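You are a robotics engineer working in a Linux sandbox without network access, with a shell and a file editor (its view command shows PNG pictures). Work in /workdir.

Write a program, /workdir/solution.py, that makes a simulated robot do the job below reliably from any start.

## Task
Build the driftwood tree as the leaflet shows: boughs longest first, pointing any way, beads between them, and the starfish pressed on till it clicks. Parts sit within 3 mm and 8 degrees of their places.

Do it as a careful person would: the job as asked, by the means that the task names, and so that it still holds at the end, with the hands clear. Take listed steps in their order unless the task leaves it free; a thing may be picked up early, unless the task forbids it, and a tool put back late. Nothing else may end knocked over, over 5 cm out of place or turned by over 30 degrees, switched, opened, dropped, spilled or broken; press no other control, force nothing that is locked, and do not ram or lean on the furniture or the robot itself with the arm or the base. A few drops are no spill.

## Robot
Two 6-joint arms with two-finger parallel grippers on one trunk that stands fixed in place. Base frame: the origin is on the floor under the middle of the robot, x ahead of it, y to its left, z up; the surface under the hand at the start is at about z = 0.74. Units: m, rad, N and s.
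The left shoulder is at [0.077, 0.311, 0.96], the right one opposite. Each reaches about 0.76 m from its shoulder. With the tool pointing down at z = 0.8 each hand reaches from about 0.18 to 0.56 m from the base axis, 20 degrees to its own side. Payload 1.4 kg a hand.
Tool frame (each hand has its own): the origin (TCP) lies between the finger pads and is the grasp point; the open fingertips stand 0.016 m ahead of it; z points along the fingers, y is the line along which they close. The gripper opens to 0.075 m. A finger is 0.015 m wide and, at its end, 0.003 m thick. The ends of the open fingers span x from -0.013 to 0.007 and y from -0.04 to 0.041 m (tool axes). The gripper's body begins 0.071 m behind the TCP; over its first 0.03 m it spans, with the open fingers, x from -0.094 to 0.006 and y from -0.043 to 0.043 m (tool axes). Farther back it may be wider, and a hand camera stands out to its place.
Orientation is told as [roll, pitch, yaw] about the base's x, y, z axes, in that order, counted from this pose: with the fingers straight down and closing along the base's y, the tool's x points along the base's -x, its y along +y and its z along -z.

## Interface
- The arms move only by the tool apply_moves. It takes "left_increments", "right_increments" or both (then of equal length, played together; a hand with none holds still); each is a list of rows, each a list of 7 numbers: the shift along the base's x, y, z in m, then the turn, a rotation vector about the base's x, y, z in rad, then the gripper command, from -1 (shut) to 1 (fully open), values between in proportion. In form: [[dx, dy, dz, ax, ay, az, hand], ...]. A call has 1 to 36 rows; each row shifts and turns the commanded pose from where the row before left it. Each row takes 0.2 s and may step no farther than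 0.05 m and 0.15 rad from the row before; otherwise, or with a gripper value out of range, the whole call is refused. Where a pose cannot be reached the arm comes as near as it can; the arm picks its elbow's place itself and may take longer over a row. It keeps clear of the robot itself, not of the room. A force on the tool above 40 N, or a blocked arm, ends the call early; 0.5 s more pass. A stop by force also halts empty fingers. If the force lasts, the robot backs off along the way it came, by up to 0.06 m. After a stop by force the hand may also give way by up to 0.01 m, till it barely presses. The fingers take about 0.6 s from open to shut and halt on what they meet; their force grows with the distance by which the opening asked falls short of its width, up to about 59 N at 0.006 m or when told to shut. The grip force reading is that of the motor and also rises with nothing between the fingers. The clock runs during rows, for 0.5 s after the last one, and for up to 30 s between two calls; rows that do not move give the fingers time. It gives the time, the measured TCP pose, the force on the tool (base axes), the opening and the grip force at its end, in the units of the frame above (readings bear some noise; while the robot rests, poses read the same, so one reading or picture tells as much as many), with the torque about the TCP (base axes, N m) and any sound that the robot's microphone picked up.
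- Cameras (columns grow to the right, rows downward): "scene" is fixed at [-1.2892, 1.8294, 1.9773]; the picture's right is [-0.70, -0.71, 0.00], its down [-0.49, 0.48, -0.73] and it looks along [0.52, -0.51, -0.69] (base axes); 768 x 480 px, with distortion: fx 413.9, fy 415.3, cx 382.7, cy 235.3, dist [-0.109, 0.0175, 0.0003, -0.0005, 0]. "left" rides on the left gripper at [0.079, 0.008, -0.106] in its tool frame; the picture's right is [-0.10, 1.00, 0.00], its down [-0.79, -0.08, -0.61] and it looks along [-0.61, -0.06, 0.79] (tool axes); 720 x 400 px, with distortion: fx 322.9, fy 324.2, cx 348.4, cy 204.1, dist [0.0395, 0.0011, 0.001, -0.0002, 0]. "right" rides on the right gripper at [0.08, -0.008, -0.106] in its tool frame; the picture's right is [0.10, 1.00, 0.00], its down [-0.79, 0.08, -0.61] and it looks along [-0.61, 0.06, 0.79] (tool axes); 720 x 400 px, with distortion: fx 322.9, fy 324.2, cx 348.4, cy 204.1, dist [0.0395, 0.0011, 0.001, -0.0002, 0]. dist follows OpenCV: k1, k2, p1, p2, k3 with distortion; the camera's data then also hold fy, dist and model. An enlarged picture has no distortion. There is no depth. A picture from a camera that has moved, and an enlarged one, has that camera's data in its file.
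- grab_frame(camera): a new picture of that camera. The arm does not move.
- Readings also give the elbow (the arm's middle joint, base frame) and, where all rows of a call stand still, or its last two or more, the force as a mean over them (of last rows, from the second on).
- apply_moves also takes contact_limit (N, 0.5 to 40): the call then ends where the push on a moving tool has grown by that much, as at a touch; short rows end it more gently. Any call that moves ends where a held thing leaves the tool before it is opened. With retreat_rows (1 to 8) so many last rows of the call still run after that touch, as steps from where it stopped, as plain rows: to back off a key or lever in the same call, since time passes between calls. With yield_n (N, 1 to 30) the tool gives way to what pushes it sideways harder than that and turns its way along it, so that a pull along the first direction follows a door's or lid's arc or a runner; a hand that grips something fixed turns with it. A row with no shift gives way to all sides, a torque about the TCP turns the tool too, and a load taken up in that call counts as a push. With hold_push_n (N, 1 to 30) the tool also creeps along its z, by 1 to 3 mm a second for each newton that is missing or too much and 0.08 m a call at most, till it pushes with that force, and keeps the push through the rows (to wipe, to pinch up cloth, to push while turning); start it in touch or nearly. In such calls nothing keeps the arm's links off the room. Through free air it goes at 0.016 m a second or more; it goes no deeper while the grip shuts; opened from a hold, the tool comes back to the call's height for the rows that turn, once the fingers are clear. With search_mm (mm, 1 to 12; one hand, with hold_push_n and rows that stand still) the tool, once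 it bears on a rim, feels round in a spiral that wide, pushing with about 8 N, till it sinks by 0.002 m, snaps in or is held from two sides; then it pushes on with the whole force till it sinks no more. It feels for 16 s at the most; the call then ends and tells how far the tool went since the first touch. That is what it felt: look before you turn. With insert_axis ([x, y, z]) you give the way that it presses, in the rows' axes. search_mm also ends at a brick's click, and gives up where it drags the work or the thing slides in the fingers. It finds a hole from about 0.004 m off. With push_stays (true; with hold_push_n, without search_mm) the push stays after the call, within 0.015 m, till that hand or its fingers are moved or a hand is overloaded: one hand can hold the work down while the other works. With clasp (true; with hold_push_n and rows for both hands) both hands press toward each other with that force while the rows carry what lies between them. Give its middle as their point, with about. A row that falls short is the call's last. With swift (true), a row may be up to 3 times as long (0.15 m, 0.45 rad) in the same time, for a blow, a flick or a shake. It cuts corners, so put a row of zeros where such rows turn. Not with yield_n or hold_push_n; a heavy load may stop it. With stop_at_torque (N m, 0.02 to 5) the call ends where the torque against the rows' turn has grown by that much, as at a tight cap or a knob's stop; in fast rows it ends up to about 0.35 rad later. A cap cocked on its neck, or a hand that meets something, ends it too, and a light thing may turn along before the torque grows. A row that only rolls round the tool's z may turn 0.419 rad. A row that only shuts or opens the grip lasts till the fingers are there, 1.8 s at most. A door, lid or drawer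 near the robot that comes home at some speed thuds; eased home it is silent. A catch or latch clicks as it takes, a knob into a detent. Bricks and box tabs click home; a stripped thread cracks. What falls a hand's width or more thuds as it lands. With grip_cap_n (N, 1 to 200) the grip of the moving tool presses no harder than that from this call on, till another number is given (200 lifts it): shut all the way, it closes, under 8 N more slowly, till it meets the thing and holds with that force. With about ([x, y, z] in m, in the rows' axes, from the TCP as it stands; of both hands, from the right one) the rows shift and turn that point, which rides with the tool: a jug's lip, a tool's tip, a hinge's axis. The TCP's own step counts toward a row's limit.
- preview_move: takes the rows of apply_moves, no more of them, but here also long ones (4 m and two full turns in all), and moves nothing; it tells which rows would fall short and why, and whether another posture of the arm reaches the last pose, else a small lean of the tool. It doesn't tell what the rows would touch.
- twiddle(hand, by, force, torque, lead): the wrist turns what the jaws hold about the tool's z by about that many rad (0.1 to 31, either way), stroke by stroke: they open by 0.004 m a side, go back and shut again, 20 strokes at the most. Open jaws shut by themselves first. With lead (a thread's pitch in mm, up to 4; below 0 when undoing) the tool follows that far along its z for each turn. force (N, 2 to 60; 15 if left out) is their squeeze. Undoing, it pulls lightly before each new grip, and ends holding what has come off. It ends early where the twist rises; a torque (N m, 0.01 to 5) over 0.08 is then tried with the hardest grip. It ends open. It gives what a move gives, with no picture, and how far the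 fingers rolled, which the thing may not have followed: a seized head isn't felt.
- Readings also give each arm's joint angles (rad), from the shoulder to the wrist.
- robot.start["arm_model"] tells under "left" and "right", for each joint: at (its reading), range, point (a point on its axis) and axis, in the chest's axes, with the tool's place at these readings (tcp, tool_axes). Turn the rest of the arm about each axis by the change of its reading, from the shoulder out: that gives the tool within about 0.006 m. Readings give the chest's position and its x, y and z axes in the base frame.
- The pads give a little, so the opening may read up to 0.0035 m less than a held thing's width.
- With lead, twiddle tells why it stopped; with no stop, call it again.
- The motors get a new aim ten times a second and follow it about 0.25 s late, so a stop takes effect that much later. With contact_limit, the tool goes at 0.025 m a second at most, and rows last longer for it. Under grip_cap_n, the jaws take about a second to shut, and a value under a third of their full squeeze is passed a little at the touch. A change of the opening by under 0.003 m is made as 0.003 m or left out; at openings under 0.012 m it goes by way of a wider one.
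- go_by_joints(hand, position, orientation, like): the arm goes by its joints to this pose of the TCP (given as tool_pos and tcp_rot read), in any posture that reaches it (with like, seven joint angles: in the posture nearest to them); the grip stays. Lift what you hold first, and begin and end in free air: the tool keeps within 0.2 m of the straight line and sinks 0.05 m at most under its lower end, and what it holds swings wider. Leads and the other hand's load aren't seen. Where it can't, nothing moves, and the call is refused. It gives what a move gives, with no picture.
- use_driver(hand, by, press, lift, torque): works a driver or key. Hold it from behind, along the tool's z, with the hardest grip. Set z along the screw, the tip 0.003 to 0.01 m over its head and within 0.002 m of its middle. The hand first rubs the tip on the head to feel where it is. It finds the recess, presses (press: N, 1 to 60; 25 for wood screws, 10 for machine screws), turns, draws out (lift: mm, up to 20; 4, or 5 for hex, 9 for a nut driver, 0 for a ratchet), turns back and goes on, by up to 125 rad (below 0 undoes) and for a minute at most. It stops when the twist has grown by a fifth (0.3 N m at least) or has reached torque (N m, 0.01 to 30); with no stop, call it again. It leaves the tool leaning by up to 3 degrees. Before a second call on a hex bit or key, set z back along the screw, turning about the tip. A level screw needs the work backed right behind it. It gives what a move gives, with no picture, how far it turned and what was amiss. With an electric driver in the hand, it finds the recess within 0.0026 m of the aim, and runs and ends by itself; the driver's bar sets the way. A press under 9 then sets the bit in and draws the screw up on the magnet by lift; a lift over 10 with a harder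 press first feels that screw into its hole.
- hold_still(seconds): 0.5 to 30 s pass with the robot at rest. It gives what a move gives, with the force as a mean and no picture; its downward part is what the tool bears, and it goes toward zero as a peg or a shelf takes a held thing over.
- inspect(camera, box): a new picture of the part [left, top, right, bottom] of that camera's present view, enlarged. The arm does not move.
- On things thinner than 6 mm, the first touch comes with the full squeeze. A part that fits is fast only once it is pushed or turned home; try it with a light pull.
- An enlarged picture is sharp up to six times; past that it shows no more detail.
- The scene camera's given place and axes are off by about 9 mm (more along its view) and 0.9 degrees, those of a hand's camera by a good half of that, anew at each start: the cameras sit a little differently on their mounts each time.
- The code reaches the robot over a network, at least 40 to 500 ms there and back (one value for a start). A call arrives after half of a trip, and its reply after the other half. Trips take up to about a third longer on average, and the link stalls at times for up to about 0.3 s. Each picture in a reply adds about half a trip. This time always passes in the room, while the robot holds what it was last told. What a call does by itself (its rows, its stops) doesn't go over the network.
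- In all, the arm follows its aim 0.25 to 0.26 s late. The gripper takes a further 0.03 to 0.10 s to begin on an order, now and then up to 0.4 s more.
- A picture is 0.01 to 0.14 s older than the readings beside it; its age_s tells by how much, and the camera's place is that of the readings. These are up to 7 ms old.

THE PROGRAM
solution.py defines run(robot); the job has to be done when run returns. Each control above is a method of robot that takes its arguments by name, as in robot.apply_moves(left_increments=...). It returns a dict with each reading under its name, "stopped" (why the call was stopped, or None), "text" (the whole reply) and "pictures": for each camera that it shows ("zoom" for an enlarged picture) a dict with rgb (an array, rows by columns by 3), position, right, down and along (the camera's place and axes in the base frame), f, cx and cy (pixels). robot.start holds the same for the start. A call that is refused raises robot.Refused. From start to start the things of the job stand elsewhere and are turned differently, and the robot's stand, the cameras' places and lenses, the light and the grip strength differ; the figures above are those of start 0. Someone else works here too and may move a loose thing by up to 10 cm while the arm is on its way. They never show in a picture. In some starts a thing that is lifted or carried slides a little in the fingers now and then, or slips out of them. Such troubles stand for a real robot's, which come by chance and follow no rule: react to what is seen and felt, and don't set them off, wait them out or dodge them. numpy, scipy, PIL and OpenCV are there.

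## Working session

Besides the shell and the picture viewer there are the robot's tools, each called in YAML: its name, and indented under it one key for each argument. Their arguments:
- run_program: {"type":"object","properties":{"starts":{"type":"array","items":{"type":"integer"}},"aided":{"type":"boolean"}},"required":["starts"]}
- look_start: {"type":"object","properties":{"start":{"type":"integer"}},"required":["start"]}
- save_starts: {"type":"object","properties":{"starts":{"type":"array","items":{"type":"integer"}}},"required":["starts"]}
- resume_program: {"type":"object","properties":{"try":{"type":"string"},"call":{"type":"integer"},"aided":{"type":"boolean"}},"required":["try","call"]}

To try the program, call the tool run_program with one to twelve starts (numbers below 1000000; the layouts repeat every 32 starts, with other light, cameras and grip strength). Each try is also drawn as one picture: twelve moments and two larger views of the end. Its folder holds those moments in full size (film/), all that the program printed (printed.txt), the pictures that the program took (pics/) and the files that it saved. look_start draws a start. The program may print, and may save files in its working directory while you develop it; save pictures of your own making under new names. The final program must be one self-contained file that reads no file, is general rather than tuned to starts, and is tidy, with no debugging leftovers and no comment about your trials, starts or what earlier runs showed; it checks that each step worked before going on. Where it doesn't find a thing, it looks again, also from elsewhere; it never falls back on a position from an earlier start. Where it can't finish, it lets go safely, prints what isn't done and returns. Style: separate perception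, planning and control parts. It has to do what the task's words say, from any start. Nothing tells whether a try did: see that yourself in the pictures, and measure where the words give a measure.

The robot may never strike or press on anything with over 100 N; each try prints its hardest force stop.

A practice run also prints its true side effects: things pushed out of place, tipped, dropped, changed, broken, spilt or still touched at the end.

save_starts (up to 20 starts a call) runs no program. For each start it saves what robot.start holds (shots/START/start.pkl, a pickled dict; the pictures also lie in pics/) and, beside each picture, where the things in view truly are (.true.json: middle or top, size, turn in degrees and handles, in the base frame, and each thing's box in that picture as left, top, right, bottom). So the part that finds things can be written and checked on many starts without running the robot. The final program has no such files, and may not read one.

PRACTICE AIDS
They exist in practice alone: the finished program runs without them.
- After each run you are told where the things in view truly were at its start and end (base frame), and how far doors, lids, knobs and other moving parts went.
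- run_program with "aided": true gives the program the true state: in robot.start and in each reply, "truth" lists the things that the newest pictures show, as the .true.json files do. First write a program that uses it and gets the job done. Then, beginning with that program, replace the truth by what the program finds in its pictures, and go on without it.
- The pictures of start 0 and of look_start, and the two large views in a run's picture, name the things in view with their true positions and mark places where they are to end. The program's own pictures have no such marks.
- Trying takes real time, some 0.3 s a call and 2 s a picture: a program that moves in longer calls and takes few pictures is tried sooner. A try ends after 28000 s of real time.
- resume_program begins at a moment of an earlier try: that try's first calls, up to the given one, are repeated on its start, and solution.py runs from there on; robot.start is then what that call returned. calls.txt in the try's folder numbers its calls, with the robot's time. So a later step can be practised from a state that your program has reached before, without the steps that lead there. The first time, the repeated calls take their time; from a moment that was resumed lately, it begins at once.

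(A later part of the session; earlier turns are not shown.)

View /workdir/pics/a.png

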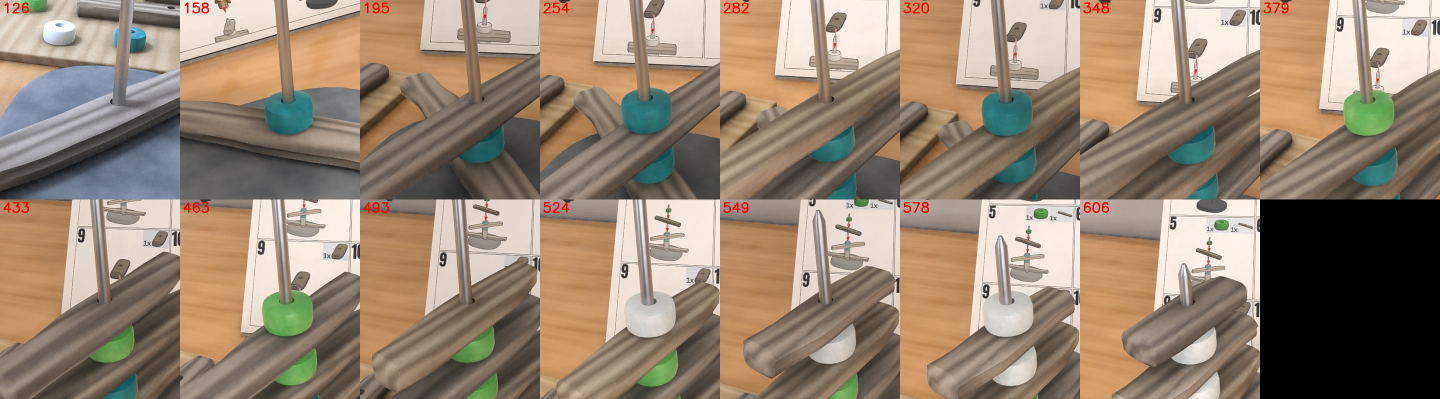

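run_program:
  starts: [129,131,133,136,137,139,141,142,145,147,149,155]

```text
start 129: the program ran to its end; ended at 1613 s after 590 calls; force stops 0; side effects: none; picture: runs/063_start129/film.png
truly, at the start (base frame, m): driftwood bough middle [0.484, -0.268, 0.755], turned 0.0 degrees; teal glass bead middle [0.456, 0.223, 0.754], turned -87.0 degrees; driftwood bough middle [0.453, 0.396, 0.755], turned 1.0 degrees; teal glass bead middle [0.411, -0.208, 0.754], turned -92.0 degrees; driftwood bough middle [0.485, 0.282, 0.755], turned 4.0 degrees; teal glass bead middle [0.365, 0.335, 0.754], turned -87.0 degrees; driftwood bough middle [0.523, -0.154, 0.755], turned 0.0 degrees; green glass bead middle [0.403, -0.15, 0.754], turned -92.0 degrees; driftwood bough middle [0.531, -0.211, 0.755], turned -4.0 degrees; green glass bead middle [0.364, 0.277, 0.754], turned -87.0 degrees; driftwood bough middle [0.51, 0.341, 0.755], turned 4.0 degrees; white glass bead middle [0.42, 0.337, 0.754], turned -87.0 degrees; driftwood bough middle [0.551, -0.097, 0.755], turned 0.0 degrees; white glass bead middle [0.391, 0.22, 0.754], turned -87.0 degrees; driftwood bough middle [0.533, 0.226, 0.755], turned 1.0 degrees; starfish topper middle [0.39, -0.091, 0.756], turned 174.0 degrees
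truly, at the end (base frame, m): driftwood bough middle [0.457, 0.045, 0.777], turned 44.0 degrees; teal glass bead middle [0.458, 0.044, 0.816], turned -106.0 degrees; driftwood bough middle [0.457, 0.044, 0.803], turned -32.0 degrees; teal glass bead middle [0.458, 0.045, 0.841], turned -67.0 degrees; driftwood bough middle [0.458, 0.045, 0.829], turned -34.0 degrees; teal glass bead middle [0.458, 0.044, 0.79], turned -128.0 degrees; driftwood bough middle [0.458, 0.045, 0.854], turned 39.0 degrees; driftwood bough middle [0.457, 0.046, 0.88], turned 42.0 degrees; green glass bead middle [0.458, 0.044, 0.867], turned -116.0 degrees; driftwood bough middle [0.458, 0.045, 0.906], turned -32.0 degrees; white glass bead middle [0.457, 0.045, 0.945], turned -127.0 degrees; driftwood bough middle [0.458, 0.046, 0.932], turned 45.0 degrees; white glass bead middle [0.458, 0.044, 0.919], turned -105.0 degrees; driftwood bough middle [0.458, 0.044, 0.958], turned -31.0 degrees; starfish topper middle [0.458, 0.045, 1.003], turned 47.0 degrees; left driftwood board middle [0.457, 0.31, 0.744], turned -87.0 degrees
The tree is built, and the starfish has clicked home.

start 131: the program ran to its end; ended at 1902 s after 731 calls; force stops 0; side effects: none; picture: runs/063_start131/film.png
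truly, at the start (base frame, m): driftwood bough middle [0.498, -0.188, 0.755], turned 3.0 degrees; teal glass bead middle [0.432, 0.313, 0.754], turned -111.0 degrees; driftwood bough middle [0.499, 0.474, 0.755], turned -23.0 degrees; teal glass bead middle [0.423, -0.131, 0.754], turned -89.0 degrees; driftwood bough middle [0.483, 0.356, 0.755], turned -20.0 degrees; teal glass bead middle [0.394, 0.452, 0.754], turned -111.0 degrees; driftwood bough middle [0.533, -0.072, 0.755], turned 3.0 degrees; green glass bead middle [0.412, -0.073, 0.754], turned -89.0 degrees; driftwood bough middle [0.543, -0.129, 0.755], turned -1.0 degrees; green glass bead middle [0.37, 0.399, 0.754], turned -111.0 degrees; driftwood bough middle [0.529, 0.4, 0.755], turned -20.0 degrees; white glass bead middle [0.445, 0.432, 0.754], turned -111.0 degrees; driftwood bough middle [0.558, -0.013, 0.755], turned 3.0 degrees; white glass bead middle [0.371, 0.336, 0.754], turned -111.0 degrees; driftwood bough middle [0.504, 0.285, 0.755], turned -23.0 degrees; starfish topper middle [0.357, 0.01, 0.748], turned -165.0 degrees
truly, at the end (base frame, m): driftwood bough middle [0.457, 0.146, 0.777], turned 52.0 degrees; teal glass bead middle [0.458, 0.146, 0.816], turned -134.0 degrees; driftwood bough middle [0.457, 0.145, 0.803], turned -21.0 degrees; teal glass bead middle [0.423, -0.131, 0.754], turned -89.0 degrees; driftwood bough middle [0.473, 0.377, 0.755], turned 3.0 degrees; teal glass bead middle [0.458, 0.144, 0.79], turned -157.0 degrees; driftwood bough middle [0.533, -0.072, 0.755], turned 3.0 degrees; green glass bead middle [0.412, -0.073, 0.754], turned -89.0 degrees; driftwood bough middle [0.543, -0.129, 0.755], turned -1.0 degrees; green glass bead middle [0.37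, 0.399, 0.754], turned -111.0 degrees; driftwood bough middle [0.53, 0.403, 0.755], turned -14.0 degrees; white glass bead middle [0.448, 0.433, 0.754], turned -111.0 degrees; driftwood bough middle [0.558, -0.013, 0.755], turned 3.0 degrees; white glass bead middle [0.372, 0.337, 0.754], turned -111.0 degrees; driftwood bough middle [0.504, 0.286, 0.755], turned -23.0 degrees; starfish topper middle [0.357, 0.01, 0.748], turned -165.0 degrees
With 4 parts on the rod: the fingers have no good grip on the bough.
With 4 parts on the rod: the bough is not where it was.
With 4 parts on the rod: the next bough is not to be found.
With 4 parts on the rod: the next bough is not to be found.
With 4 parts on the rod: the next bough is not to be found.
Not done: bough, teal, bough, green, bough, green, bough, white, bough, white, bough, star, pressing the starfish home.

start 133: the program ran to its end; ended at 1715 s after 587 calls; force stops 0; side effects: none; picture: runs/063_start133/film.png
truly, at the start (base frame, m): driftwood bough middle [0.547, -0.327, 0.755], turned 5.0 degrees; teal glass bead middle [0.504, 0.201, 0.754], turned -91.0 degrees; driftwood bough middle [0.511, 0.375, 0.755], turned -3.0 degrees; teal glass bead middle [0.468, -0.274, 0.754], turned -87.0 degrees; driftwood bough middle [0.537, 0.259, 0.755], turned 0.0 degrees; teal glass bead middle [0.421, 0.318, 0.754], turned -91.0 degrees; driftwood bough middle [0.576, -0.21, 0.755], turned 5.0 degrees; green glass bead middle [0.455, -0.217, 0.754], turned -87.0 degrees; driftwood bough middle [0.588, -0.267, 0.755], turned 1.0 degrees; green glass bead middle [0.416, 0.26, 0.754], turned -91.0 degrees; driftwood bough middle [0.566, 0.316, 0.755], turned 0.0 degrees; white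 glass bead middle [0.476, 0.318, 0.754], turned -91.0 degrees; driftwood bough middle [0.601, -0.134, 0.755], turned 16.0 degrees; white glass bead middle [0.458, 0.195, 0.754], turned -157.0 degrees; driftwood bough middle [0.581, 0.2, 0.755], turned -3.0 degrees; starfish topper middle [0.429, -0.081, 0.748], turned 98.0 degrees
truly, at the end (base frame, m): driftwood bough middle [0.508, 0.045, 0.777], turned 40.0 degrees; teal glass bead middle [0.508, 0.045, 0.841], turned -106.0 degrees; driftwood bough middle [0.508, 0.045, 0.803], turned -28.0 degrees; teal glass bead middle [0.508, 0.044, 0.79], turned -52.0 degrees; driftwood bough middle [0.508, 0.044, 0.829], turned -31.0 degrees; teal glass bead middle [0.508, 0.044, 0.816], turned -127.0 degrees; driftwood bough middle [0.508, 0.044, 0.854], turned 35.0 degrees; green glass bead middle [0.508, 0.045, 0.867], turned -62.0 degrees; driftwood bough middle [0.508, 0.046, 0.88], turned 39.0 degrees; green glass bead middle [0.508, 0.045, 0.893], turned -114.0 degrees; driftwood bough middle [0.509, 0.045, 0.906], turned -29.0 degrees; white glass bead middle [0.509, 0.045, 0.945], turned -123.0 degrees; driftwood bough middle [0.509, 0.045, 0.932], turned 40.0 degrees; white glass bead middle [0.508, 0.046, 0.919], turned -173.0 degrees; driftwood bough middle [0.507, 0.045, 0.958], turned -28.0 degrees; starfish topper middle [0.508, 0.045, 1.003], turned 124.0 degrees
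The tree is built, and the starfish has clicked home.

start 136: the program ran to its end; ended at 1690 s after 538 calls; force stops 0; side effects: none; picture: runs/063_start136/film.png
truly, at the start (base frame, m): driftwood bough middle [0.468, -0.297, 0.755], turned 1.0 degrees; teal glass bead middle [0.436, 0.223, 0.754], turned -94.0 degrees; driftwood bough middle [0.454, 0.396, 0.755], turned -6.0 degrees; teal glass bead middle [0.394, -0.239, 0.754], turned -91.0 degrees; driftwood bough middle [0.472, 0.279, 0.755], turned -3.0 degrees; teal glass bead middle [0.36, 0.345, 0.754], turned -94.0 degrees; driftwood bough middle [0.506, -0.182, 0.755], turned 1.0 degrees; green glass bead middle [0.385, -0.18, 0.754], turned -91.0 degrees; driftwood bough middle [0.514, -0.24, 0.755], turned -3.0 degrees; green glass bead middle [0.351, 0.287, 0.754], turned -94.0 degrees; driftwood bough middle [0.504, 0.334, 0.755], turned -3.0 degrees; white glass bead middle [0.414, 0.341, 0.754], turned -94.0 degrees; driftwood bough middle [0.533, -0.124, 0.755], turned 1.0 degrees; white glass bead middle [0.371, 0.228, 0.754], turned -94.0 degrees; driftwood bough middle [0.512, 0.217, 0.755], turned -6.0 degrees; starfish topper middle [0.446, -0.106, 0.756], turned 109.0 degrees
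truly, at the end (base frame, m): driftwood bough middle [0.457, 0.046, 0.777], turned 44.0 degrees; teal glass bead middle [0.458, 0.044, 0.841], turned -106.0 degrees; driftwood bough middle [0.457, 0.045, 0.803], turned -32.0 degrees; teal glass bead middle [0.458, 0.045, 0.79], turned -71.0 degrees; driftwood bough middle [0.459, 0.045, 0.829], turned -34.0 degrees; teal glass bead middle [0.458, 0.044, 0.816], turned -142.0 degrees; driftwood bough middle [0.458, 0.045, 0.854], turned 39.0 degrees; green glass bead middle [0.458, 0.045, 0.867], turned -70.0 degrees; driftwood bough middle [0.457, 0.045, 0.88], turned 43.0 degrees; green glass bead middle [0.458, 0.045, 0.893], turned -101.0 degrees; driftwood bough middle [0.458, 0.046, 0.906], turned -33.0 degrees; white glass bead middle [0.458, 0.044, 0.945], turned -137.0 degrees; white glass bead middle [0.458, 0.044, 0.919], turned -114.0 degrees; driftwood bough middle [0.458, 0.045, 0.958], turned -34.0 degrees; starfish topper middle [0.458, 0.045, 1.003], turned 131.0 degrees; left driftwood board middle [0.447, 0.309, 0.744], turned -94.0 degrees
The tree is built, and the starfish has clicked home.

start 137: the program ran to its end; ended at 1544 s after 549 calls; force stops 0; side effects: none; picture: runs/063_start137/film.png
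truly, at the start (base frame, m): driftwood bough middle [0.484, -0.138, 0.755], turned 6.0 degrees; teal glass bead middle [0.434, 0.362, 0.754], turned -98.0 degrees; driftwood bough middle [0.463, 0.533, 0.755], turned -10.0 degrees; teal glass bead middle [0.405, -0.072, 0.754], turned 3.0 degrees; driftwood bough middle [0.473, 0.415, 0.755], turned -7.0 degrees; teal glass bead middle [0.366, 0.489, 0.754], turned -98.0 degrees; driftwood bough middle [0.512, -0.021, 0.755], turned 6.0 degrees; green glass bead middle [0.391, -0.029, 0.754], turned -86.0 degrees; driftwood bough middle [0.525, -0.077, 0.755], turned 2.0 degrees; green glass bead middle [0.354, 0.432, 0.754], turned -98.0 degrees; driftwood bough middle [0.509, 0.468, 0.755], turned -7.0 degrees; white glass bead middle [0.42, 0.481, 0.754], turned -98.0 degrees; driftwood bough middle [0.534, 0.039, 0.755], turned 6.0 degrees; white glass bead middle [0.36, 0.367, 0.754], turned -136.0 degrees; driftwood bough middle [0.507, 0.332, 0.755], turned -169.0 degrees; starfish topper middle [0.331, 0.064, 0.748], turned -52.0 degrees
truly, at the end (base frame, m): driftwood bough middle [0.459, 0.196, 0.777], turned -12.0 degrees; teal glass bead middle [0.458, 0.195, 0.79], turned -123.0 degrees; driftwood bough middle [0.458, 0.194, 0.803], turned -14.0 degrees; teal glass bead middle [0.459, 0.195, 0.816], turned 37.0 degrees; driftwood bough middle [0.459, 0.195, 0.829], turned -16.0 degrees; teal glass bead middle [0.458, 0.195, 0.841], turned -143.0 degrees; driftwood bough middle [0.458, 0.195, 0.854], turned -18.0 degrees; green glass bead middle [0.457, 0.195, 0.893], turned -57.0 degrees; driftwood bough middle [0.459, 0.196, 0.88], turned -13.0 degrees; green glass bead middle [0.459, 0.195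, 0.867], turned -136.0 degrees; driftwood bough middle [0.457, 0.195, 0.906], turned -13.0 degrees; white glass bead middle [0.457, 0.195, 0.945], turned -139.0 degrees; driftwood bough middle [0.458, 0.195, 0.932], turned -13.0 degrees; white glass bead middle [0.458, 0.195, 0.919], turned -164.0 degrees; driftwood bough middle [0.458, 0.196, 0.958], turned 168.0 degrees; starfish topper middle [0.458, 0.194, 1.003], turned 67.0 degrees
The tree is built, and the starfish has clicked home.

start 139: the program did not end by itself; ended at 152 s after 64 calls; force stops 0; side effects: none; picture: runs/063_start139/film.png
truly, at the start (base frame, m): driftwood bough middle [0.418, -0.136, 0.755], turned 2.0 degrees; teal glass bead middle [0.41, 0.355, 0.754], turned -92.0 degrees; driftwood bough middle [0.42, 0.528, 0.755], turned -4.0 degrees; teal glass bead middle [0.343, -0.079, 0.754], turned -90.0 degrees; driftwood bough middle [0.443, 0.412, 0.755], turned -1.0 degrees; teal glass bead middle [0.328, 0.473, 0.754], turned -92.0 degrees; driftwood bough middle [0.454, -0.021, 0.755], turned 2.0 degrees; green glass bead middle [0.352, -0.032, 0.754], turned -69.0 degrees; driftwood bough middle [0.463, -0.079, 0.755], turned -2.0 degrees; green glass bead middle [0.322, 0.416, 0.754], turned -92.0 degrees; driftwood bough middle [0.473, 0.469, 0.755], turned -1.0 degrees; white glass bead middle [0.383, 0.472, 0.754], turned -92.0 degrees; driftwood bough middle [0.48, 0.037, 0.755], turned 2.0 degrees; white glass bead middle [0.345, 0.357, 0.754], turned -92.0 degrees; driftwood bough middle [0.486, 0.352, 0.755], turned -4.0 degrees; starfish topper middle [0.378, 0.073, 0.753], turned -161.0 degrees
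truly, at the end (base frame, m): driftwood bough middle [0.418, -0.136, 0.755], turned 2.0 degrees; teal glass bead middle [0.41, 0.355, 0.754], turned -92.0 degrees; driftwood bough middle [0.42, 0.528, 0.755], turned -4.0 degrees; teal glass bead middle [0.343, -0.079, 0.754], turned -90.0 degrees; driftwood bough middle [0.443, 0.412, 0.755], turned -1.0 degrees; teal glass bead middle [0.328, 0.473, 0.754], turned -92.0 degrees; driftwood bough middle [0.454, -0.021, 0.755], turned 2.0 degrees; green glass bead middle [0.352, -0.032, 0.754], turned -69.0 degrees; driftwood bough middle [0.463, -0.079, 0.755], turned -2.0 degrees; green glass bead middle [0.322, 0.416, 0.754], turned -92.0 degrees; driftwood bough middle [0.473, 0.469, 0.755], turned -1.0 degrees; white glass bead middle [0.383, 0.472, 0.754], turned -92.0 degrees; driftwood bough middle [0.48, 0.037, 0.755], turned 2.0 degrees; white glass bead middle [0.345, 0.357, 0.754], turned -92.0 degrees; driftwood bough middle [0.486, 0.352, 0.755], turned -4.0 degrees; starfish topper middle [0.378, 0.073, 0.753], turned -161.0 degrees

start 141: the program ran to its end; ended at 1554 s after 558 calls; force stops 0; side effects: none; picture: runs/063_start141/film.png
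truly, at the start (base frame, m): driftwood bough middle [0.48, -0.278, 0.755], turned 0.0 degrees; teal glass bead middle [0.437, 0.202, 0.754], turned -100.0 degrees; driftwood bough middle [0.471, 0.372, 0.755], turned -12.0 degrees; teal glass bead middle [0.408, -0.218, 0.754], turned -92.0 degrees; driftwood bough middle [0.478, 0.254, 0.755], turned -9.0 degrees; teal glass bead middle [0.372, 0.33, 0.754], turned -100.0 degrees; driftwood bough middle [0.521, -0.165, 0.755], turned 0.0 degrees; green glass bead middle [0.4, -0.159, 0.754], turned -92.0 degrees; driftwood bough middle [0.528, -0.222, 0.755], turned -4.0 degrees; green glass bead middle [0.359, 0.274, 0.754], turned -100.0 degrees; driftwood bough middle [0.515, 0.306, 0.755], turned -9.0 degrees; white glass bead middle [0.427, 0.321, 0.754], turned -100.0 degrees; driftwood bough middle [0.549, -0.108, 0.755], turned 0.0 degrees; white glass bead middle [0.373, 0.213, 0.754], turned -100.0 degrees; driftwood bough middle [0.513, 0.189, 0.755], turned -12.0 degrees; starfish topper middle [0.414, -0.088, 0.756], turned -61.0 degrees
truly, at the end (base frame, m): driftwood bough middle [0.457, 0.046, 0.777], turned 44.0 degrees; teal glass bead middle [0.457, 0.045, 0.841], turned -117.0 degrees; driftwood bough middle [0.457, 0.044, 0.803], turned -32.0 degrees; teal glass bead middle [0.458, 0.045, 0.816], turned -71.0 degrees; driftwood bough middle [0.459, 0.045, 0.829], turned -34.0 degrees; teal glass bead middle [0.458, 0.044, 0.79], turned -140.0 degrees; driftwood bough middle [0.458, 0.045, 0.854], turned 39.0 degrees; green glass bead middle [0.457, 0.045, 0.893], turned -72.0 degrees; driftwood bough middle [0.457, 0.045, 0.88], turned 39.0 degrees; green glass bead middle [0.458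, 0.044, 0.867], turned -128.0 degrees; driftwood bough middle [0.458, 0.045, 0.906], turned -32.0 degrees; white glass bead middle [0.457, 0.045, 0.945], turned -138.0 degrees; driftwood bough middle [0.458, 0.045, 0.932], turned 46.0 degrees; white glass bead middle [0.458, 0.045, 0.919], turned -115.0 degrees; driftwood bough middle [0.458, 0.045, 0.958], turned -31.0 degrees; starfish topper middle [0.458, 0.044, 1.003], turned 55.0 degrees
With 3 parts on the rod: the teal is not where it was.
The tree is built, and the starfish has clicked home.

start 142: the program ran to its end; ended at 1990 s after 651 calls; force stops 0; side effects: none; picture: runs/063_start142/film.png
truly, at the start (base frame, m): driftwood bough middle [0.425, -0.135, 0.755], turned -4.0 degrees; teal glass bead middle [0.407, 0.375, 0.754], turned -83.0 degrees; driftwood bough middle [0.392, 0.548, 0.755], turned 5.0 degrees; teal glass bead middle [0.356, -0.07, 0.754], turned -96.0 degrees; driftwood bough middle [0.432, 0.436, 0.755], turned 8.0 degrees; driftwood bough middle [0.473, -0.024, 0.755], turned -4.0 degrees; green glass bead middle [0.352, -0.011, 0.754], turned -96.0 degrees; driftwood bough middle [0.476, -0.082, 0.755], turned -8.0 degrees; green glass bead middle [0.312, 0.422, 0.754], turned -83.0 degrees; driftwood bough middle [0.453, 0.497, 0.755], turned 8.0 degrees; white glass bead middle [0.364, 0.486, 0.754], turned -83.0 degrees; driftwood bough middle [0.505, 0.031, 0.755], turned -4.0 degrees; white glass bead middle [0.353, 0.384, 0.754], turned 106.0 degrees; driftwood bough middle [0.483, 0.383, 0.755], turned 5.0 degrees; starfish topper middle [0.327, 0.051, 0.755], turned -135.0 degrees; stone tree stand middle [0.408, 0.195, 0.862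], turned -90.0 degrees
truly, at the end (base frame, m): driftwood bough middle [0.409, 0.195, 0.777], turned -15.0 degrees; teal glass bead middle [0.408, 0.195, 0.816], turned -112.0 degrees; driftwood bough middle [0.408, 0.195, 0.803], turned -15.0 degrees; teal glass bead middle [0.408, 0.195, 0.79], turned -60.0 degrees; driftwood bough middle [0.408, 0.195, 0.829], turned -18.0 degrees; driftwood bough middle [0.408, 0.194, 0.854], turned -20.0 degrees; green glass bead middle [0.408, 0.196, 0.867], turned -67.0 degrees; driftwood bough middle [0.408, 0.196, 0.88], turned -20.0 degrees; green glass bead middle [0.408, 0.195, 0.893], turned -157.0 degrees; driftwood bough middle [0.408, 0.195, 0.906], turned -15.0 degrees; white glass bead middle [0.408, 0.195, 0.945], turned -131.0 degrees; driftwood bough middle [0.409, 0.195, 0.932], turned -14.0 degrees; white glass bead middle [0.407, 0.195, 0.919], turned 73.0 degrees; driftwood bough middle [0.408, 0.195, 0.958], turned -17.0 degrees; starfish topper middle [0.408, 0.194, 1.003], turned 63.0 degrees; left driftwood board middle [0.402, 0.461, 0.744], turned -83.0 degrees
With 15 parts on the rod: the star does not get down to the table.
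With 15 parts on the rod: the star does not get down to the table.
The tree is built, and the starfish has clicked home.

start 145: the program ran to its end; ended at 1779 s after 647 calls; force stops 0; side effects: none; picture: runs/063_start145/film.png
truly, at the start (base frame, m): driftwood bough middle [0.528, -0.306, 0.755], turned 2.0 degrees; teal glass bead middle [0.48, 0.208, 0.754], turned -78.0 degrees; driftwood bough middle [0.495, 0.389, 0.755], turned -1.0 degrees; teal glass bead middle [0.466, -0.241, 0.754], turned -116.0 degrees; driftwood bough middle [0.525, 0.274, 0.755], turned 2.0 degrees; teal glass bead middle [0.407, 0.329, 0.754], turned -89.0 degrees; driftwood bough middle [0.565, -0.191, 0.755], turned 2.0 degrees; green glass bead middle [0.444, -0.19, 0.754], turned -90.0 degrees; driftwood bough middle [0.574, -0.248, 0.755], turned -2.0 degrees; green glass bead middle [0.404, 0.271, 0.754], turned -89.0 degrees; driftwood bough middle [0.552, 0.333, 0.755], turned 2.0 degrees; white glass bead middle [0.462, 0.331, 0.754], turned -89.0 degrees; driftwood bough middle [0.591, -0.133, 0.755], turned 2.0 degrees; white glass bead middle [0.43, 0.214, 0.754], turned -89.0 degrees; driftwood bough middle [0.572, 0.217, 0.755], turned -1.0 degrees; starfish topper middle [0.451, -0.088, 0.752], turned 15.0 degrees
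truly, at the end (base frame, m): driftwood bough middle [0.508, 0.045, 0.777], turned 41.0 degrees; teal glass bead middle [0.508, 0.045, 0.841], turned -97.0 degrees; driftwood bough middle [0.508, 0.045, 0.803], turned -28.0 degrees; teal glass bead middle [0.508, 0.045, 0.79], turned -85.0 degrees; driftwood bough middle [0.508, 0.044, 0.829], turned -31.0 degrees; teal glass bead middle [0.508, 0.044, 0.816], turned -132.0 degrees; driftwood bough middle [0.508, 0.045, 0.854], turned 36.0 degrees; green glass bead middle [0.507, 0.045, 0.867], turned -70.0 degrees; driftwood bough middle [0.508, 0.046, 0.88], turned 40.0 degrees; green glass bead middle [0.508, 0.045, 0.893], turned -113.0 degrees; driftwood bough middle [0.508, 0.045, 0.906], turned -29.0 degrees; white glass bead middle [0.508, 0.045, 0.945], turned -123.0 degrees; driftwood bough middle [0.508, 0.045, 0.932], turned 42.0 degrees; white glass bead middle [0.508, 0.045, 0.919], turned -98.0 degrees; driftwood bough middle [0.508, 0.044, 0.958], turned -28.0 degrees; starfish topper middle [0.508, 0.044, 1.003], turned 57.0 degrees
With 0 parts on the rod: the bough is not where it was.
With 15 parts on the rod: the star has slipped out of the left hand.
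The tree is built, and the starfish has clicked home.

start 147: the program ran to its end; ended at 1816 s after 623 calls; force stops 0; side effects: none; picture: runs/063_start147/film.png
truly, at the start (base frame, m): driftwood bough middle [0.519, -0.242, 0.755], turned 2.0 degrees; teal glass bead middle [0.512, 0.252, 0.754], turned 116.0 degrees; driftwood bough middle [0.497, 0.412, 0.755], turned 0.0 degrees; teal glass bead middle [0.443, -0.185, 0.754], turned -90.0 degrees; driftwood bough middle [0.528, 0.297, 0.755], turned 3.0 degrees; teal glass bead middle [0.409, 0.351, 0.754], turned -88.0 degrees; driftwood bough middle [0.554, -0.127, 0.755], turned 2.0 degrees; green glass bead middle [0.433, -0.127, 0.754], turned -90.0 degrees; driftwood bough middle [0.563, -0.184, 0.755], turned -2.0 degrees; green glass bead middle [0.407, 0.292, 0.754], turned -88.0 degrees; driftwood bough middle [0.554, 0.356, 0.755], turned 3.0 degrees; white glass bead middle [0.464, 0.353, 0.754], turned -88.0 degrees; driftwood bough middle [0.58, -0.069, 0.755], turned 2.0 degrees; white glass bead middle [0.433, 0.235, 0.754], turned -88.0 degrees; driftwood bough middle [0.575, 0.241, 0.755], turned 0.0 degrees; starfish topper middle [0.474, -0.035, 0.754], turned -30.0 degrees
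truly, at the end (base frame, m): driftwood bough middle [0.508, 0.095, 0.777], turned 45.0 degrees; teal glass bead middle [0.508, 0.095, 0.841], turned 92.0 degrees; driftwood bough middle [0.508, 0.095, 0.803], turned -25.0 degrees; teal glass bead middle [0.507, 0.095, 0.79], turned -62.0 degrees; driftwood bough middle [0.508, 0.095, 0.829], turned -26.0 degrees; teal glass bead middle [0.509, 0.095, 0.816], turned -123.0 degrees; driftwood bough middle [0.508, 0.095, 0.854], turned 39.0 degrees; green glass bead middle [0.509, 0.095, 0.867], turned -65.0 degrees; driftwood bough middle [0.508, 0.095, 0.88], turned 41.0 degrees; green glass bead middle [0.508, 0.096, 0.893], turned -111.0 degrees; driftwood bough middle [0.508, 0.094, 0.906], turned -24.0 degrees; white glass bead middle [0.508, 0.095, 0.945], turned -121.0 degrees; white glass bead middle [0.508, 0.096, 0.919], turned -101.0 degrees; driftwood bough middle [0.508, 0.095, 0.958], turned -23.0 degrees; starfish topper middle [0.508, 0.095, 1.003], turned 60.0 degrees; left driftwood board middle [0.5, 0.325, 0.744], turned -88.0 degrees
With 15 parts on the rod: the fingers have no good grip on the star.
The tree is built, and the starfish has clicked home.

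start 149: the program ran to its end; ended at 1467 s after 528 calls; force stops 0; side effects: none; picture: runs/063_start149/film.png
truly, at the start (base frame, m): driftwood bough middle [0.48, -0.302, 0.755], turned 0.0 degrees; teal glass bead middle [0.437, 0.215, 0.754], turned -102.0 degrees; driftwood bough middle [0.449, 0.387, 0.755], turned 1.0 degrees; teal glass bead middle [0.421, -0.242, 0.754], turned -63.0 degrees; driftwood bough middle [0.483, 0.273, 0.755], turned 4.0 degrees; teal glass bead middle [0.363, 0.324, 0.754], turned -87.0 degrees; driftwood bough middle [0.52, -0.188, 0.755], turned 0.0 degrees; green glass bead middle [0.399, -0.183, 0.754], turned -92.0 degrees; driftwood bough middle [0.527, -0.246, 0.755], turned -4.0 degrees; green glass bead middle [0.362, 0.266, 0.754], turned -87.0 degrees; driftwood bough middle [0.508, 0.332, 0.755], turned 4.0 degrees; white glass bead middle [0.418, 0.327, 0.754], turned -87.0 degrees; driftwood bough middle [0.548, -0.131, 0.755], turned 0.0 degrees; white glass bead middle [0.389, 0.21, 0.754], turned -87.0 degrees; driftwood bough middle [0.531, 0.217, 0.755], turned 1.0 degrees; starfish topper middle [0.397, -0.116, 0.756], turned 58.0 degrees
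truly, at the end (base frame, m): driftwood bough middle [0.457, 0.045, 0.777], turned 42.0 degrees; teal glass bead middle [0.458, 0.045, 0.841], turned -121.0 degrees; driftwood bough middle [0.458, 0.045, 0.803], turned -31.0 degrees; teal glass bead middle [0.457, 0.045, 0.79], turned -29.0 degrees; driftwood bough middle [0.458, 0.045, 0.829], turned -34.0 degrees; teal glass bead middle [0.458, 0.045, 0.816], turned -121.0 degrees; driftwood bough middle [0.458, 0.045, 0.854], turned 36.0 degrees; green glass bead middle [0.458, 0.045, 0.867], turned -73.0 degrees; driftwood bough middle [0.458, 0.045, 0.88], turned 41.0 degrees; green glass bead middle [0.458, 0.044, 0.893], turned -112.0 degrees; driftwood bough middle [0.458, 0.045, 0.906], turned -33.0 degrees; white glass bead middle [0.458, 0.044, 0.945], turned -123.0 degrees; driftwood bough middle [0.458, 0.045, 0.932], turned 44.0 degrees; white glass bead middle [0.458, 0.045, 0.919], turned -101.0 degrees; driftwood bough middle [0.458, 0.044, 0.958], turned -31.0 degrees; starfish topper middle [0.458, 0.044, 1.003], turned 123.0 degrees
The tree is built, and the starfish has clicked home.

start 155: the program ran to its end; ended at 1563 s after 565 calls; force stops 0; side effects: none; picture: runs/063_start155/film.png
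truly, at the start (base frame, m): driftwood bough middle [0.467, -0.23, 0.755], turned 1.0 degrees; teal glass bead middle [0.468, 0.244, 0.754], turned -84.0 degrees; driftwood bough middle [0.453, 0.417, 0.755], turned 4.0 degrees; teal glass bead middle [0.393, -0.171, 0.754], turned -91.0 degrees; driftwood bough middle [0.493, 0.305, 0.755], turned 7.0 degrees; teal glass bead middle [0.37, 0.35, 0.754], turned -84.0 degrees; driftwood bough middle [0.505, -0.115, 0.755], turned 1.0 degrees; green glass bead middle [0.384, -0.113, 0.754], turned -91.0 degrees; driftwood bough middle [0.513, -0.173, 0.755], turned -3.0 degrees; green glass bead middle [0.373, 0.291, 0.754], turned -84.0 degrees; driftwood bough middle [0.514, 0.366, 0.755], turned 7.0 degrees; white glass bead middle [0.42, 0.366, 0.754], turned -18.0 degrees; driftwood bough middle [0.532, -0.058, 0.755], turned 1.0 degrees; white glass bead middle [0.403, 0.236, 0.754], turned -84.0 degrees; driftwood bough middle [0.543, 0.239, 0.755], turned 116.0 degrees; starfish topper middle [0.329, -0.065, 0.748], turned -5.0 degrees
truly, at the end (base frame, m): driftwood bough middle [0.457, 0.095, 0.777], turned 49.0 degrees; teal glass bead middle [0.458, 0.094, 0.816], turned -103.0 degrees; driftwood bough middle [0.458, 0.094, 0.803], turned -26.0 degrees; teal glass bead middle [0.458, 0.095, 0.841], turned -67.0 degrees; driftwood bough middle [0.459, 0.095, 0.829], turned -29.0 degrees; teal glass bead middle [0.458, 0.095, 0.79], turned -127.0 degrees; driftwood bough middle [0.458, 0.095, 0.854], turned 44.0 degrees; green glass bead middle [0.458, 0.094, 0.893], turned -75.0 degrees; driftwood bough middle [0.458, 0.095, 0.88], turned 48.0 degrees; green glass bead middle [0.458, 0.095,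 0.867], turned -109.0 degrees; driftwood bough middle [0.458, 0.096, 0.906], turned -27.0 degrees; white glass bead middle [0.458, 0.095, 0.945], turned -56.0 degrees; white glass bead middle [0.458, 0.095, 0.919], turned -97.0 degrees; driftwood bough middle [0.459, 0.095, 0.958], turned 153.0 degrees; starfish topper middle [0.458, 0.094, 1.003], turned 61.0 degrees; left driftwood board middle [0.463, 0.33, 0.744], turned -84.0 degrees
The tree is built, and the starfish has clicked home.
```

```bash
cd /workdir; ls -la runs/063_start139; cat runs/063_start139/printed.txt; tail -8 runs/063_start139/calls.txt; ls runs/063_start139/pics | grep png | tail -5; free -m
```

```text
total 1452
drwxr-xr-x   4 agent agent    4096 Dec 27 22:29 .
drwxr-xr-x 174 agent agent    4096 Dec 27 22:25 ..
-rw-r--r--   1 agent agent    1296 Jan  1  1970 calls.txt
drwxr-xr-x   2 agent agent    4096 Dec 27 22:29 film
-rw-r--r--   1 agent agent 1346540 Jan  1  1970 film.png
drwxr-xr-x   2 agent agent    4096 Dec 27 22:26 pics
-rw-r--r--   1 agent agent       0 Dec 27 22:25 printed.txt
-rw-r--r--   1 agent agent  118438 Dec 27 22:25 solution.py
57 129.0 s apply_moves
58 133.7 s apply_moves
59 133.9 s inspect
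60 138.2 s apply_moves
61 138.5 s inspect
62 142.9 s apply_moves
63 143.2 s inspect
64 152.0 s apply_moves
068_zoom.png
070_zoom.png
075_zoom.png
078_zoom.png
080_zoom.png
               total        used        free      shared  buff/cache   available
Mem:            3984         324        3711          13         146        3660
Swap:              0           0           0
```

```bash
cd /workdir; sed -n 140,320p src/b_views.py; cat src/c_calib.py
```

```text
        scores.append(np.where(np.minimum(*shares) > 0.55, means[1] - means[0], 0.0))
    scores = np.array(scores)
    score = blurred(scores.sum(0) / (np.count_nonzero(scores, axis=0) + 1), 2)
    best = np.unravel_index(score.argmax(), score.shape)
    return sheet.place(*best) if score[best] > 0.12 else None


@dataclass(eq=False)
class Mark:
    """The hole of a bead or of a bough, as one view shows it. A spot that may be one has no kind."""
    view: View
    pixel: np.ndarray
    kind: str

    def place(self, floor=BOARD_Z):
        return self.view.on_plane(self.pixel, UP * (floor + height_of(self.kind)))

    def miss(self, points):
        """How far its line of sight passes from these points."""
        return np.linalg.norm(np.cross(self.view.rays(self.pixel), points - self.view.camera.p), axis=-1)


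def height_of(kind):
    return {"bough": BOUGH_HEIGHT, "rod": ROD_TOP - BOARD_Z}.get(kind, BEAD_HEIGHT)


def brightness(tones):
    """What is overexposed is brighter than it shows."""
    return tones.max(2) + np.interp(tones.min(2), np.log([200, 263]), [0, 0.3]).astype(np.float32)


def hole_response(sheet):
    """How much darker each spot is than the darkest point of a hole's rim round it."""
    value = blurred(brightness(sheet.tones), 0.0013 / sheet.step)
    rim = [np.round(level(angle)[:2] * 0.0065 / sheet.step).astype(int) for angle in np.arange(12) * 30 * DEG]
    response = np.min([np.roll(value, shift, (0, 1)) for shift in rim], 0) - value
    return np.where(sheet.well_seen(0.008), response, 0)


def hole_middle(sheet, row, column):
    """The middle of the dark spot at this pixel."""
    reach = int(0.0075 / sheet.step)
    i, j = int(round(row)), int(round(column))
    value = brightness(sheet.tones[i - reach:i + reach + 1, j - reach:j + reach + 1])
    offsets = np.mgrid[-reach:reach + 1, -reach:reach + 1]
    radius = np.hypot(*offsets) * sheet.step
    rim, pit = np.percentile(value[radius > 0.0055], 30), np.percentile(value[radius < 0.003], 70)
    weight = np.clip((rim - value) / max(rim - pit, 0.05) * 2 - 0.5, 0, 1) * (radius < 0.006) + 1e-9
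    return sheet.place(*(np.array([i, j]) + (offsets * weight).sum((1, 2)) / weight.sum()))


def kind_at(view, place, darkness):
    """What lies round a spot that is so dark: a bead of some colour or a bough. None unless that is plain to see."""
    sheet = Sheet.flat(view, place, (0.032, 0.032), 0.001)
    radius = np.hypot(*np.meshgrid(sheet.u, sheet.v))
    rim = sheet.tones[(radius > 0.0055) & (radius < 0.0085)]
    red, green, blue = own = np.median(rim, 0)
    if red - green < -0.16:
        return "green" if green - blue > 0.1 else "teal"
    far, near = sheet.seen & (radius > 0.024), sheet.well_seen(0.002) & (radius > 0.008) & (radius < 0.024)
    if far.sum() < 400 or near.sum() < 700:
        return None
    ground = np.median(sheet.tones[far], 0)
    if red - blue > ground[0] - ground[2]:
        return None
    along, across = np.gradient(blurred(sheet.tones.mean(2), 1.0))
    edges = (along + 1j * across)[near]
    straightness = abs(np.sum(edges ** 2)) / np.sum(abs(edges) ** 2)
    if straightness > 0.6:
        return "bough" if darkness > 0.38 and own.mean() < ground.mean() + 0.3 else None
    is_even = np.ptp(np.percentile(rim.mean(1), [10, 90])) < 0.15
    return "white" if is_even and own.mean() > ground.mean() and red - blue < 0.15 else None


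def find_marks(view, centre=WORK_MIDDLE, half=WORK_HALF):
    sheet = Sheet.flat(view, np.array([*centre[:2], BOARD_Z + BOUGH_HEIGHT]), half, 0.001)
    response, marks = hole_response(sheet), []
    for row, column in sheet.peaks(response, 0.09, 0.02):
        place, darkness = hole_middle(sheet, row, column), response[round(row), round(column)]
        elevation = np.arcsin(unit(view.camera.p - place)[2])
        if elevation > 14 * DEG and view.grain(place) < 0.0028:
            is_plain = elevation > 22 * DEG and darkness > 0.22
            marks.append(Mark(view, view.project(place), kind_at(view, place, darkness) if is_plain else None))
    return marks


class RodSight:
    """The rod's two edges as one view shows them between two heights, sought within `reach` of `guess`."""

    STEP = 0.0002

    def __init__(self, view, guess, low, high, reach):
        self.view, self.high = view, high
        self.sight = unit((guess - view.camera.p) * [1, 1, 0])
        self.right = np.cross(self.sight, UP)
        self.top = np.array([guess[0], guess[1], high])
        sheet = Sheet(view, self.top - UP * (high - low) / 2, -UP, self.right, ((high - low) / 2, reach + 0.008), self.STEP)
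        edges, seen = self._edges(sheet, 0.001)[::5], sheet.well_seen(0.0006)[::5]
        drops = (sheet.u[::5] - sheet.u[0]) / self.STEP
        leans = np.arange(-4, 5) * 0.3 * DEG
        scores = []
        for lean in leans:
            columns = np.clip(np.arange(len(sheet.v)) + np.round(lean * drops).astype(int)[:, None], 0, len(sheet.v) - 1)
            weights = np.take_along_axis(seen, columns, 1)
            profile = (np.take_along_axis(edges, columns, 1) * weights).sum(0) / (weights.sum(0) + 4)
            scores.append(self._paired(profile) * (1 - 0.1 * (lean / leans[-1]) ** 2))
        scores = np.where(abs(sheet.v) <= reach, scores, 0)
        row, column = np.unravel_index(scores.argmax(), scores.shape)
        self.offsets, self.scores = sheet.v, scores.max(0)
        self.score, self.lean = scores[row, column], leans[row]
        self.offset = sheet.v[column] + self.STEP * (peak_offset(scores[row, column - 1:column + 2]) if self.score > 0 else 0)

    @staticmethod
    def _edges(sheet, smoothing):
        slope = np.gradient(cv2.GaussianBlur(sheet.tones, (0, 0), sigmaX=0.8, sigmaY=smoothing / sheet.step), axis=1)
        colour = slope[..., 0] - slope[..., 2]
        strength = np.hypot(slope.mean(2), 1.5 * colour)
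        return strength / (strength + 0.04)

    def _paired(self, edges):
        """How strong the weaker of two edges a rod's width apart is, less what lies outside them."""
        inner, outer = round(ROD_RADIUS / self.STEP), round((ROD_RADIUS + 0.0014) / self.STEP)
        sides = [np.roll(edges, sense * inner, -1) - 0.6 * np.roll(edges, sense * outer, -1) for sense in (1, -1)]
        return 0.6 * np.minimum(*sides) + 0.2 * sum(sides)

    @property
    def found(self):
        return self.score > 0.2

    def point(self, height):
        """Where the rod's axis seems to be at this height."""
        return self.top + self.right * (self.offset + self.lean * (self.high - height)) + UP * (height - self.high)

    def foot(self, low):
        """The height down to which the rod is bare, sought above `low`. From above, its edges show a little way into a hole."""
        half = (self.high - low) / 2
        sheet = Sheet(self.view, self.point(low + half), unit(self.right * self.lean - UP), self.right, (half, 0.006), self.STEP)
        paired = self._paired(self._edges(sheet, 0.0006))[:, sheet.middle[1] - 1:sheet.middle[1] + 2].max(1)
        return self.high - self.STEP * np.cumsum(paired - 0.4 * self.score).argmax() + ROD_RADIUS


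def bough_heading(views, hole):
    """Roughly the way that a bough's edges and grain run near its hole."""
    total = 0j
    for view in views:
        sheet = Sheet.flat(view, hole, (0.035, 0.035), 0.001)
        along, across = np.gradient(blurred(sheet.tones.mean(2), 1.2))
        radius = np.hypot(*np.meshgrid(sheet.u, sheet.v))
        total += np.sum((along + 1j * across)[sheet.well_seen(0.003) & (radius > 0.007) & (radius < 0.03)] ** 2)
    return wrap(np.angle(total) / 2 + np.pi / 2, np.pi)


def bough_reaches(view, hole, heading, others):
    """How far a bough reaches from its hole, for each end in sight. It is streaked, and greyer than the ground."""
    sheet = Sheet.flat(view, hole, (0.125, 0.03), 0.001, heading)
    seen = sheet.well_seen(0.0015)
    for other in others:
        seen &= np.linalg.norm((sheet.points - other)[..., :2], axis=2) > BEAD_RADIUS + 0.004
    band = abs(sheet.v) < 0.019
    usable = seen[:, band].mean(1) > 0.85
    middle = usable & (abs(sheet.u) < 0.028) & (abs(sheet.u) > 0.006)
    if middle.sum() < 15:
        return []
    slope = np.gradient(cv2.GaussianBlur(sheet.tones.mean(2), (0, 0), sigmaX=0.8, sigmaY=1.5), axis=1)
    slope = np.where(seen, slope, 0)[:, band]
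    streaks = np.minimum(np.maximum(slope, 0).sum(1), np.maximum(-slope, 0).sum(1))
    warmth = cv2.blur(sheet.tones[..., 0] - sheet.tones[..., 2], (9, 3))
    grey = np.minimum(warmth[:, :10].max(1), warmth[:, -10:].max(1)) - warmth[:, abs(sheet.v) < 0.01].min(1)
    grey_share = np.clip((np.median(grey[middle]) - 0.06) * 5, 0, 0.5)
    profile = ((1 - grey_share) * np.clip(streaks / np.median(streaks[middle]), 0, 1)
               + grey_share * np.clip(grey / max(np.median(grey[middle]), 0.05), 0, 1))
    evidence, eye, reaches = np.where(usable, profile - 0.48, -0.01), view.camera.p - hole, []
    for sense in (1, -1):
        outward = slice(sheet.middle[0], None, sense)
        end = int(np.cumsum(evidence[outward]).argmax())
        if 25 < end < 118 and usable[outward][end - 4:end + 7].all():
            reach, toward = end * sheet.step, sense * eye @ level(heading)
            reaches.append(reach + 0.0015 - max(toward - reach, 0) * 0.6 * BOUGH_HEIGHT / eye[2])
    return reaches


# ======================================================================================
# Perception: the arms' errors, from seeing the same things from many sides
# ======================================================================================

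def crossing(marks, height=None):
    """The point nearest to the marks' lines of sight; at this height if one is given."""
    normal, right = np.zeros((3, 3)), np.zeros(3)
    for mark in marks:
        ray, eye = mark.view.rays(mark.pixel), mark.view.camera.p
        across = (np.eye(3) - np.outer(ray, ray)) * (ray[2] / (eye[2] - BOARD_Z)) ** 2
        normal, right = normal + across, right + across @ eye
    if height is None:
        return np.linalg.solve(normal, right)
    return np.append(np.linalg.solve(normal[:2, :2], right[:2] - normal[:2, 2] * height), height)


def agreed_rod_tip(marks):
    """The place of the rod's tip on which most of these marks of it agree; None if no two of them do."""
    for count in range(len(marks), 1, -1):
        for some in itertools.combinations(marks, count):
            place = crossing(some, ROD_TOP)
            if max(mark.miss(place) for mark in some) < 0.004:
                return place
    return None


def group_marks(marks_by_view, tolerance, shift_limit):
    """Sorts the marks of all views by part. The marks of one view may all be off by the same shift."""
    groups, places = [], []
    for marks in marks_by_view:
        seen = [mark.place() for mark in marks]
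        pairs = {}
        if marks and groups:
            gaps = np.array(seen)[:, None] - np.array([np.mean(group, 0) for group in places])[None]
            gaps[np.array([[mark.kind != group[0].kind for group in groups] for mark in marks])] = 1.0
            shifts = [np.zeros(3)] + [gap for gap in gaps.reshape(-1, 3) if np.linalg.norm(gap) < shift_limit]
            misfits = [np.linalg.norm(gaps - shift, axis=2) for shift in shifts]
            best = int(np.argmin([np.minimum(misfit.min(1), tolerance).sum() + 0.1 * np.linalg.norm(shift)
                                  for misfit, shift in zip(misfits, shifts)]))
            pairs = {i: row.argmin() for i, row in enumerate(misfits[best]) if row.min() < tolerance}
            seen = [place - shifts[best] for place in seen]
        for i, mark in enumerate(marks):
            if i not in pairs:
                pairs[i] = len(groups)
                groups.append([])
                places.append([])
            groups[pairs[i]].append(mark)
            places[pairs[i]].append(seen[i])
    return groups


class Calibration:
    """Estimates both arms' errors from the holes, the rod and the fingertips that their cameras have shown."""

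    def __init__(self, arms):
        self.arms = arms
        self.fingertips = {}  # by side: a view, and the two tips' pixels in it
        self.marks = {}  # by view
        self.groups = []
        self.rod_tips = []

    def add(self, view):
        if view is not None:
            self.marks[view] = [mark for mark in find_marks(view) if mark.kind]

    def _misfits(self, arms, holes):
        """In millimetres, or in what is about as likely as one."""
        misfits = [0.5 * arm.errors / arm.ERROR_SPREAD for arm in arms]
        for arm in arms:
            view, pixels = self.fingertips[arm.side]
            tips = FINGERTIP + np.outer([-1, 1], [0, FULL_OPENING / 2 + FINGERTIP_HALF_THICKNESS, 0])
            misfits.append((view.project(view.tool @ tips) - pixels).ravel())
        for marks in holes:
            place = crossing(marks, BOARD_Z + height_of(marks[0].kind))
            misfits += [(mark.view.project(place) - mark.pixel) * 300 / mark.view.f for mark in marks]
        return np.concatenate(misfits)

    def _solve(self, arms, holes):
        views = {mark.view for marks in holes for mark in marks} | {self.fingertips[arm.side][0] for arm in arms}

        def misfits(errors):
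            for arm, own in zip(arms, errors.reshape(len(arms), -1)):
                if np.any(arm.errors != own):
                    arm.errors = own.copy()
                    for view in views:
                        if view.arm is arm:
                            view.update()
            return self._misfits(arms, holes)

        fit = optimize.least_squares(misfits, np.concatenate([arm.errors for arm in arms]), loss="soft_l1", f_scale=0.7,
                                     x_scale=np.tile(Arm.ERROR_SPREAD, len(arms)), ftol=1e-3, max_nfev=12)
        left_over = misfits(fit.x)
        for view in self.marks:
            view.update()
        return np.median(abs(left_over))

    def fit_mount(self, arm, views):
        self.fingertips[arm.side] = views[0], find_fingertips(views)
        self._solve([arm], [])
        for view in views:
            view.update()

    def fit(self, arms, stages):
        """Each stage groups the marks anew, with its tolerance and shift limit. Gives the typical misfit."""
        by_view = sorted((marks for view, marks in self.marks.items() if view.arm in arms), key=len, reverse=True)
        for tolerance, shift_limit in stages:
            self.groups = [marks for marks in group_marks(by_view, tolerance, shift_limit) if len(marks) > 1]
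            tips = [mark for mark in self.rod_tips if mark.view.arm in arms]
            misfit = self._solve(arms, self.groups + [tips] * (len(tips) > 1))
        return misfit
```

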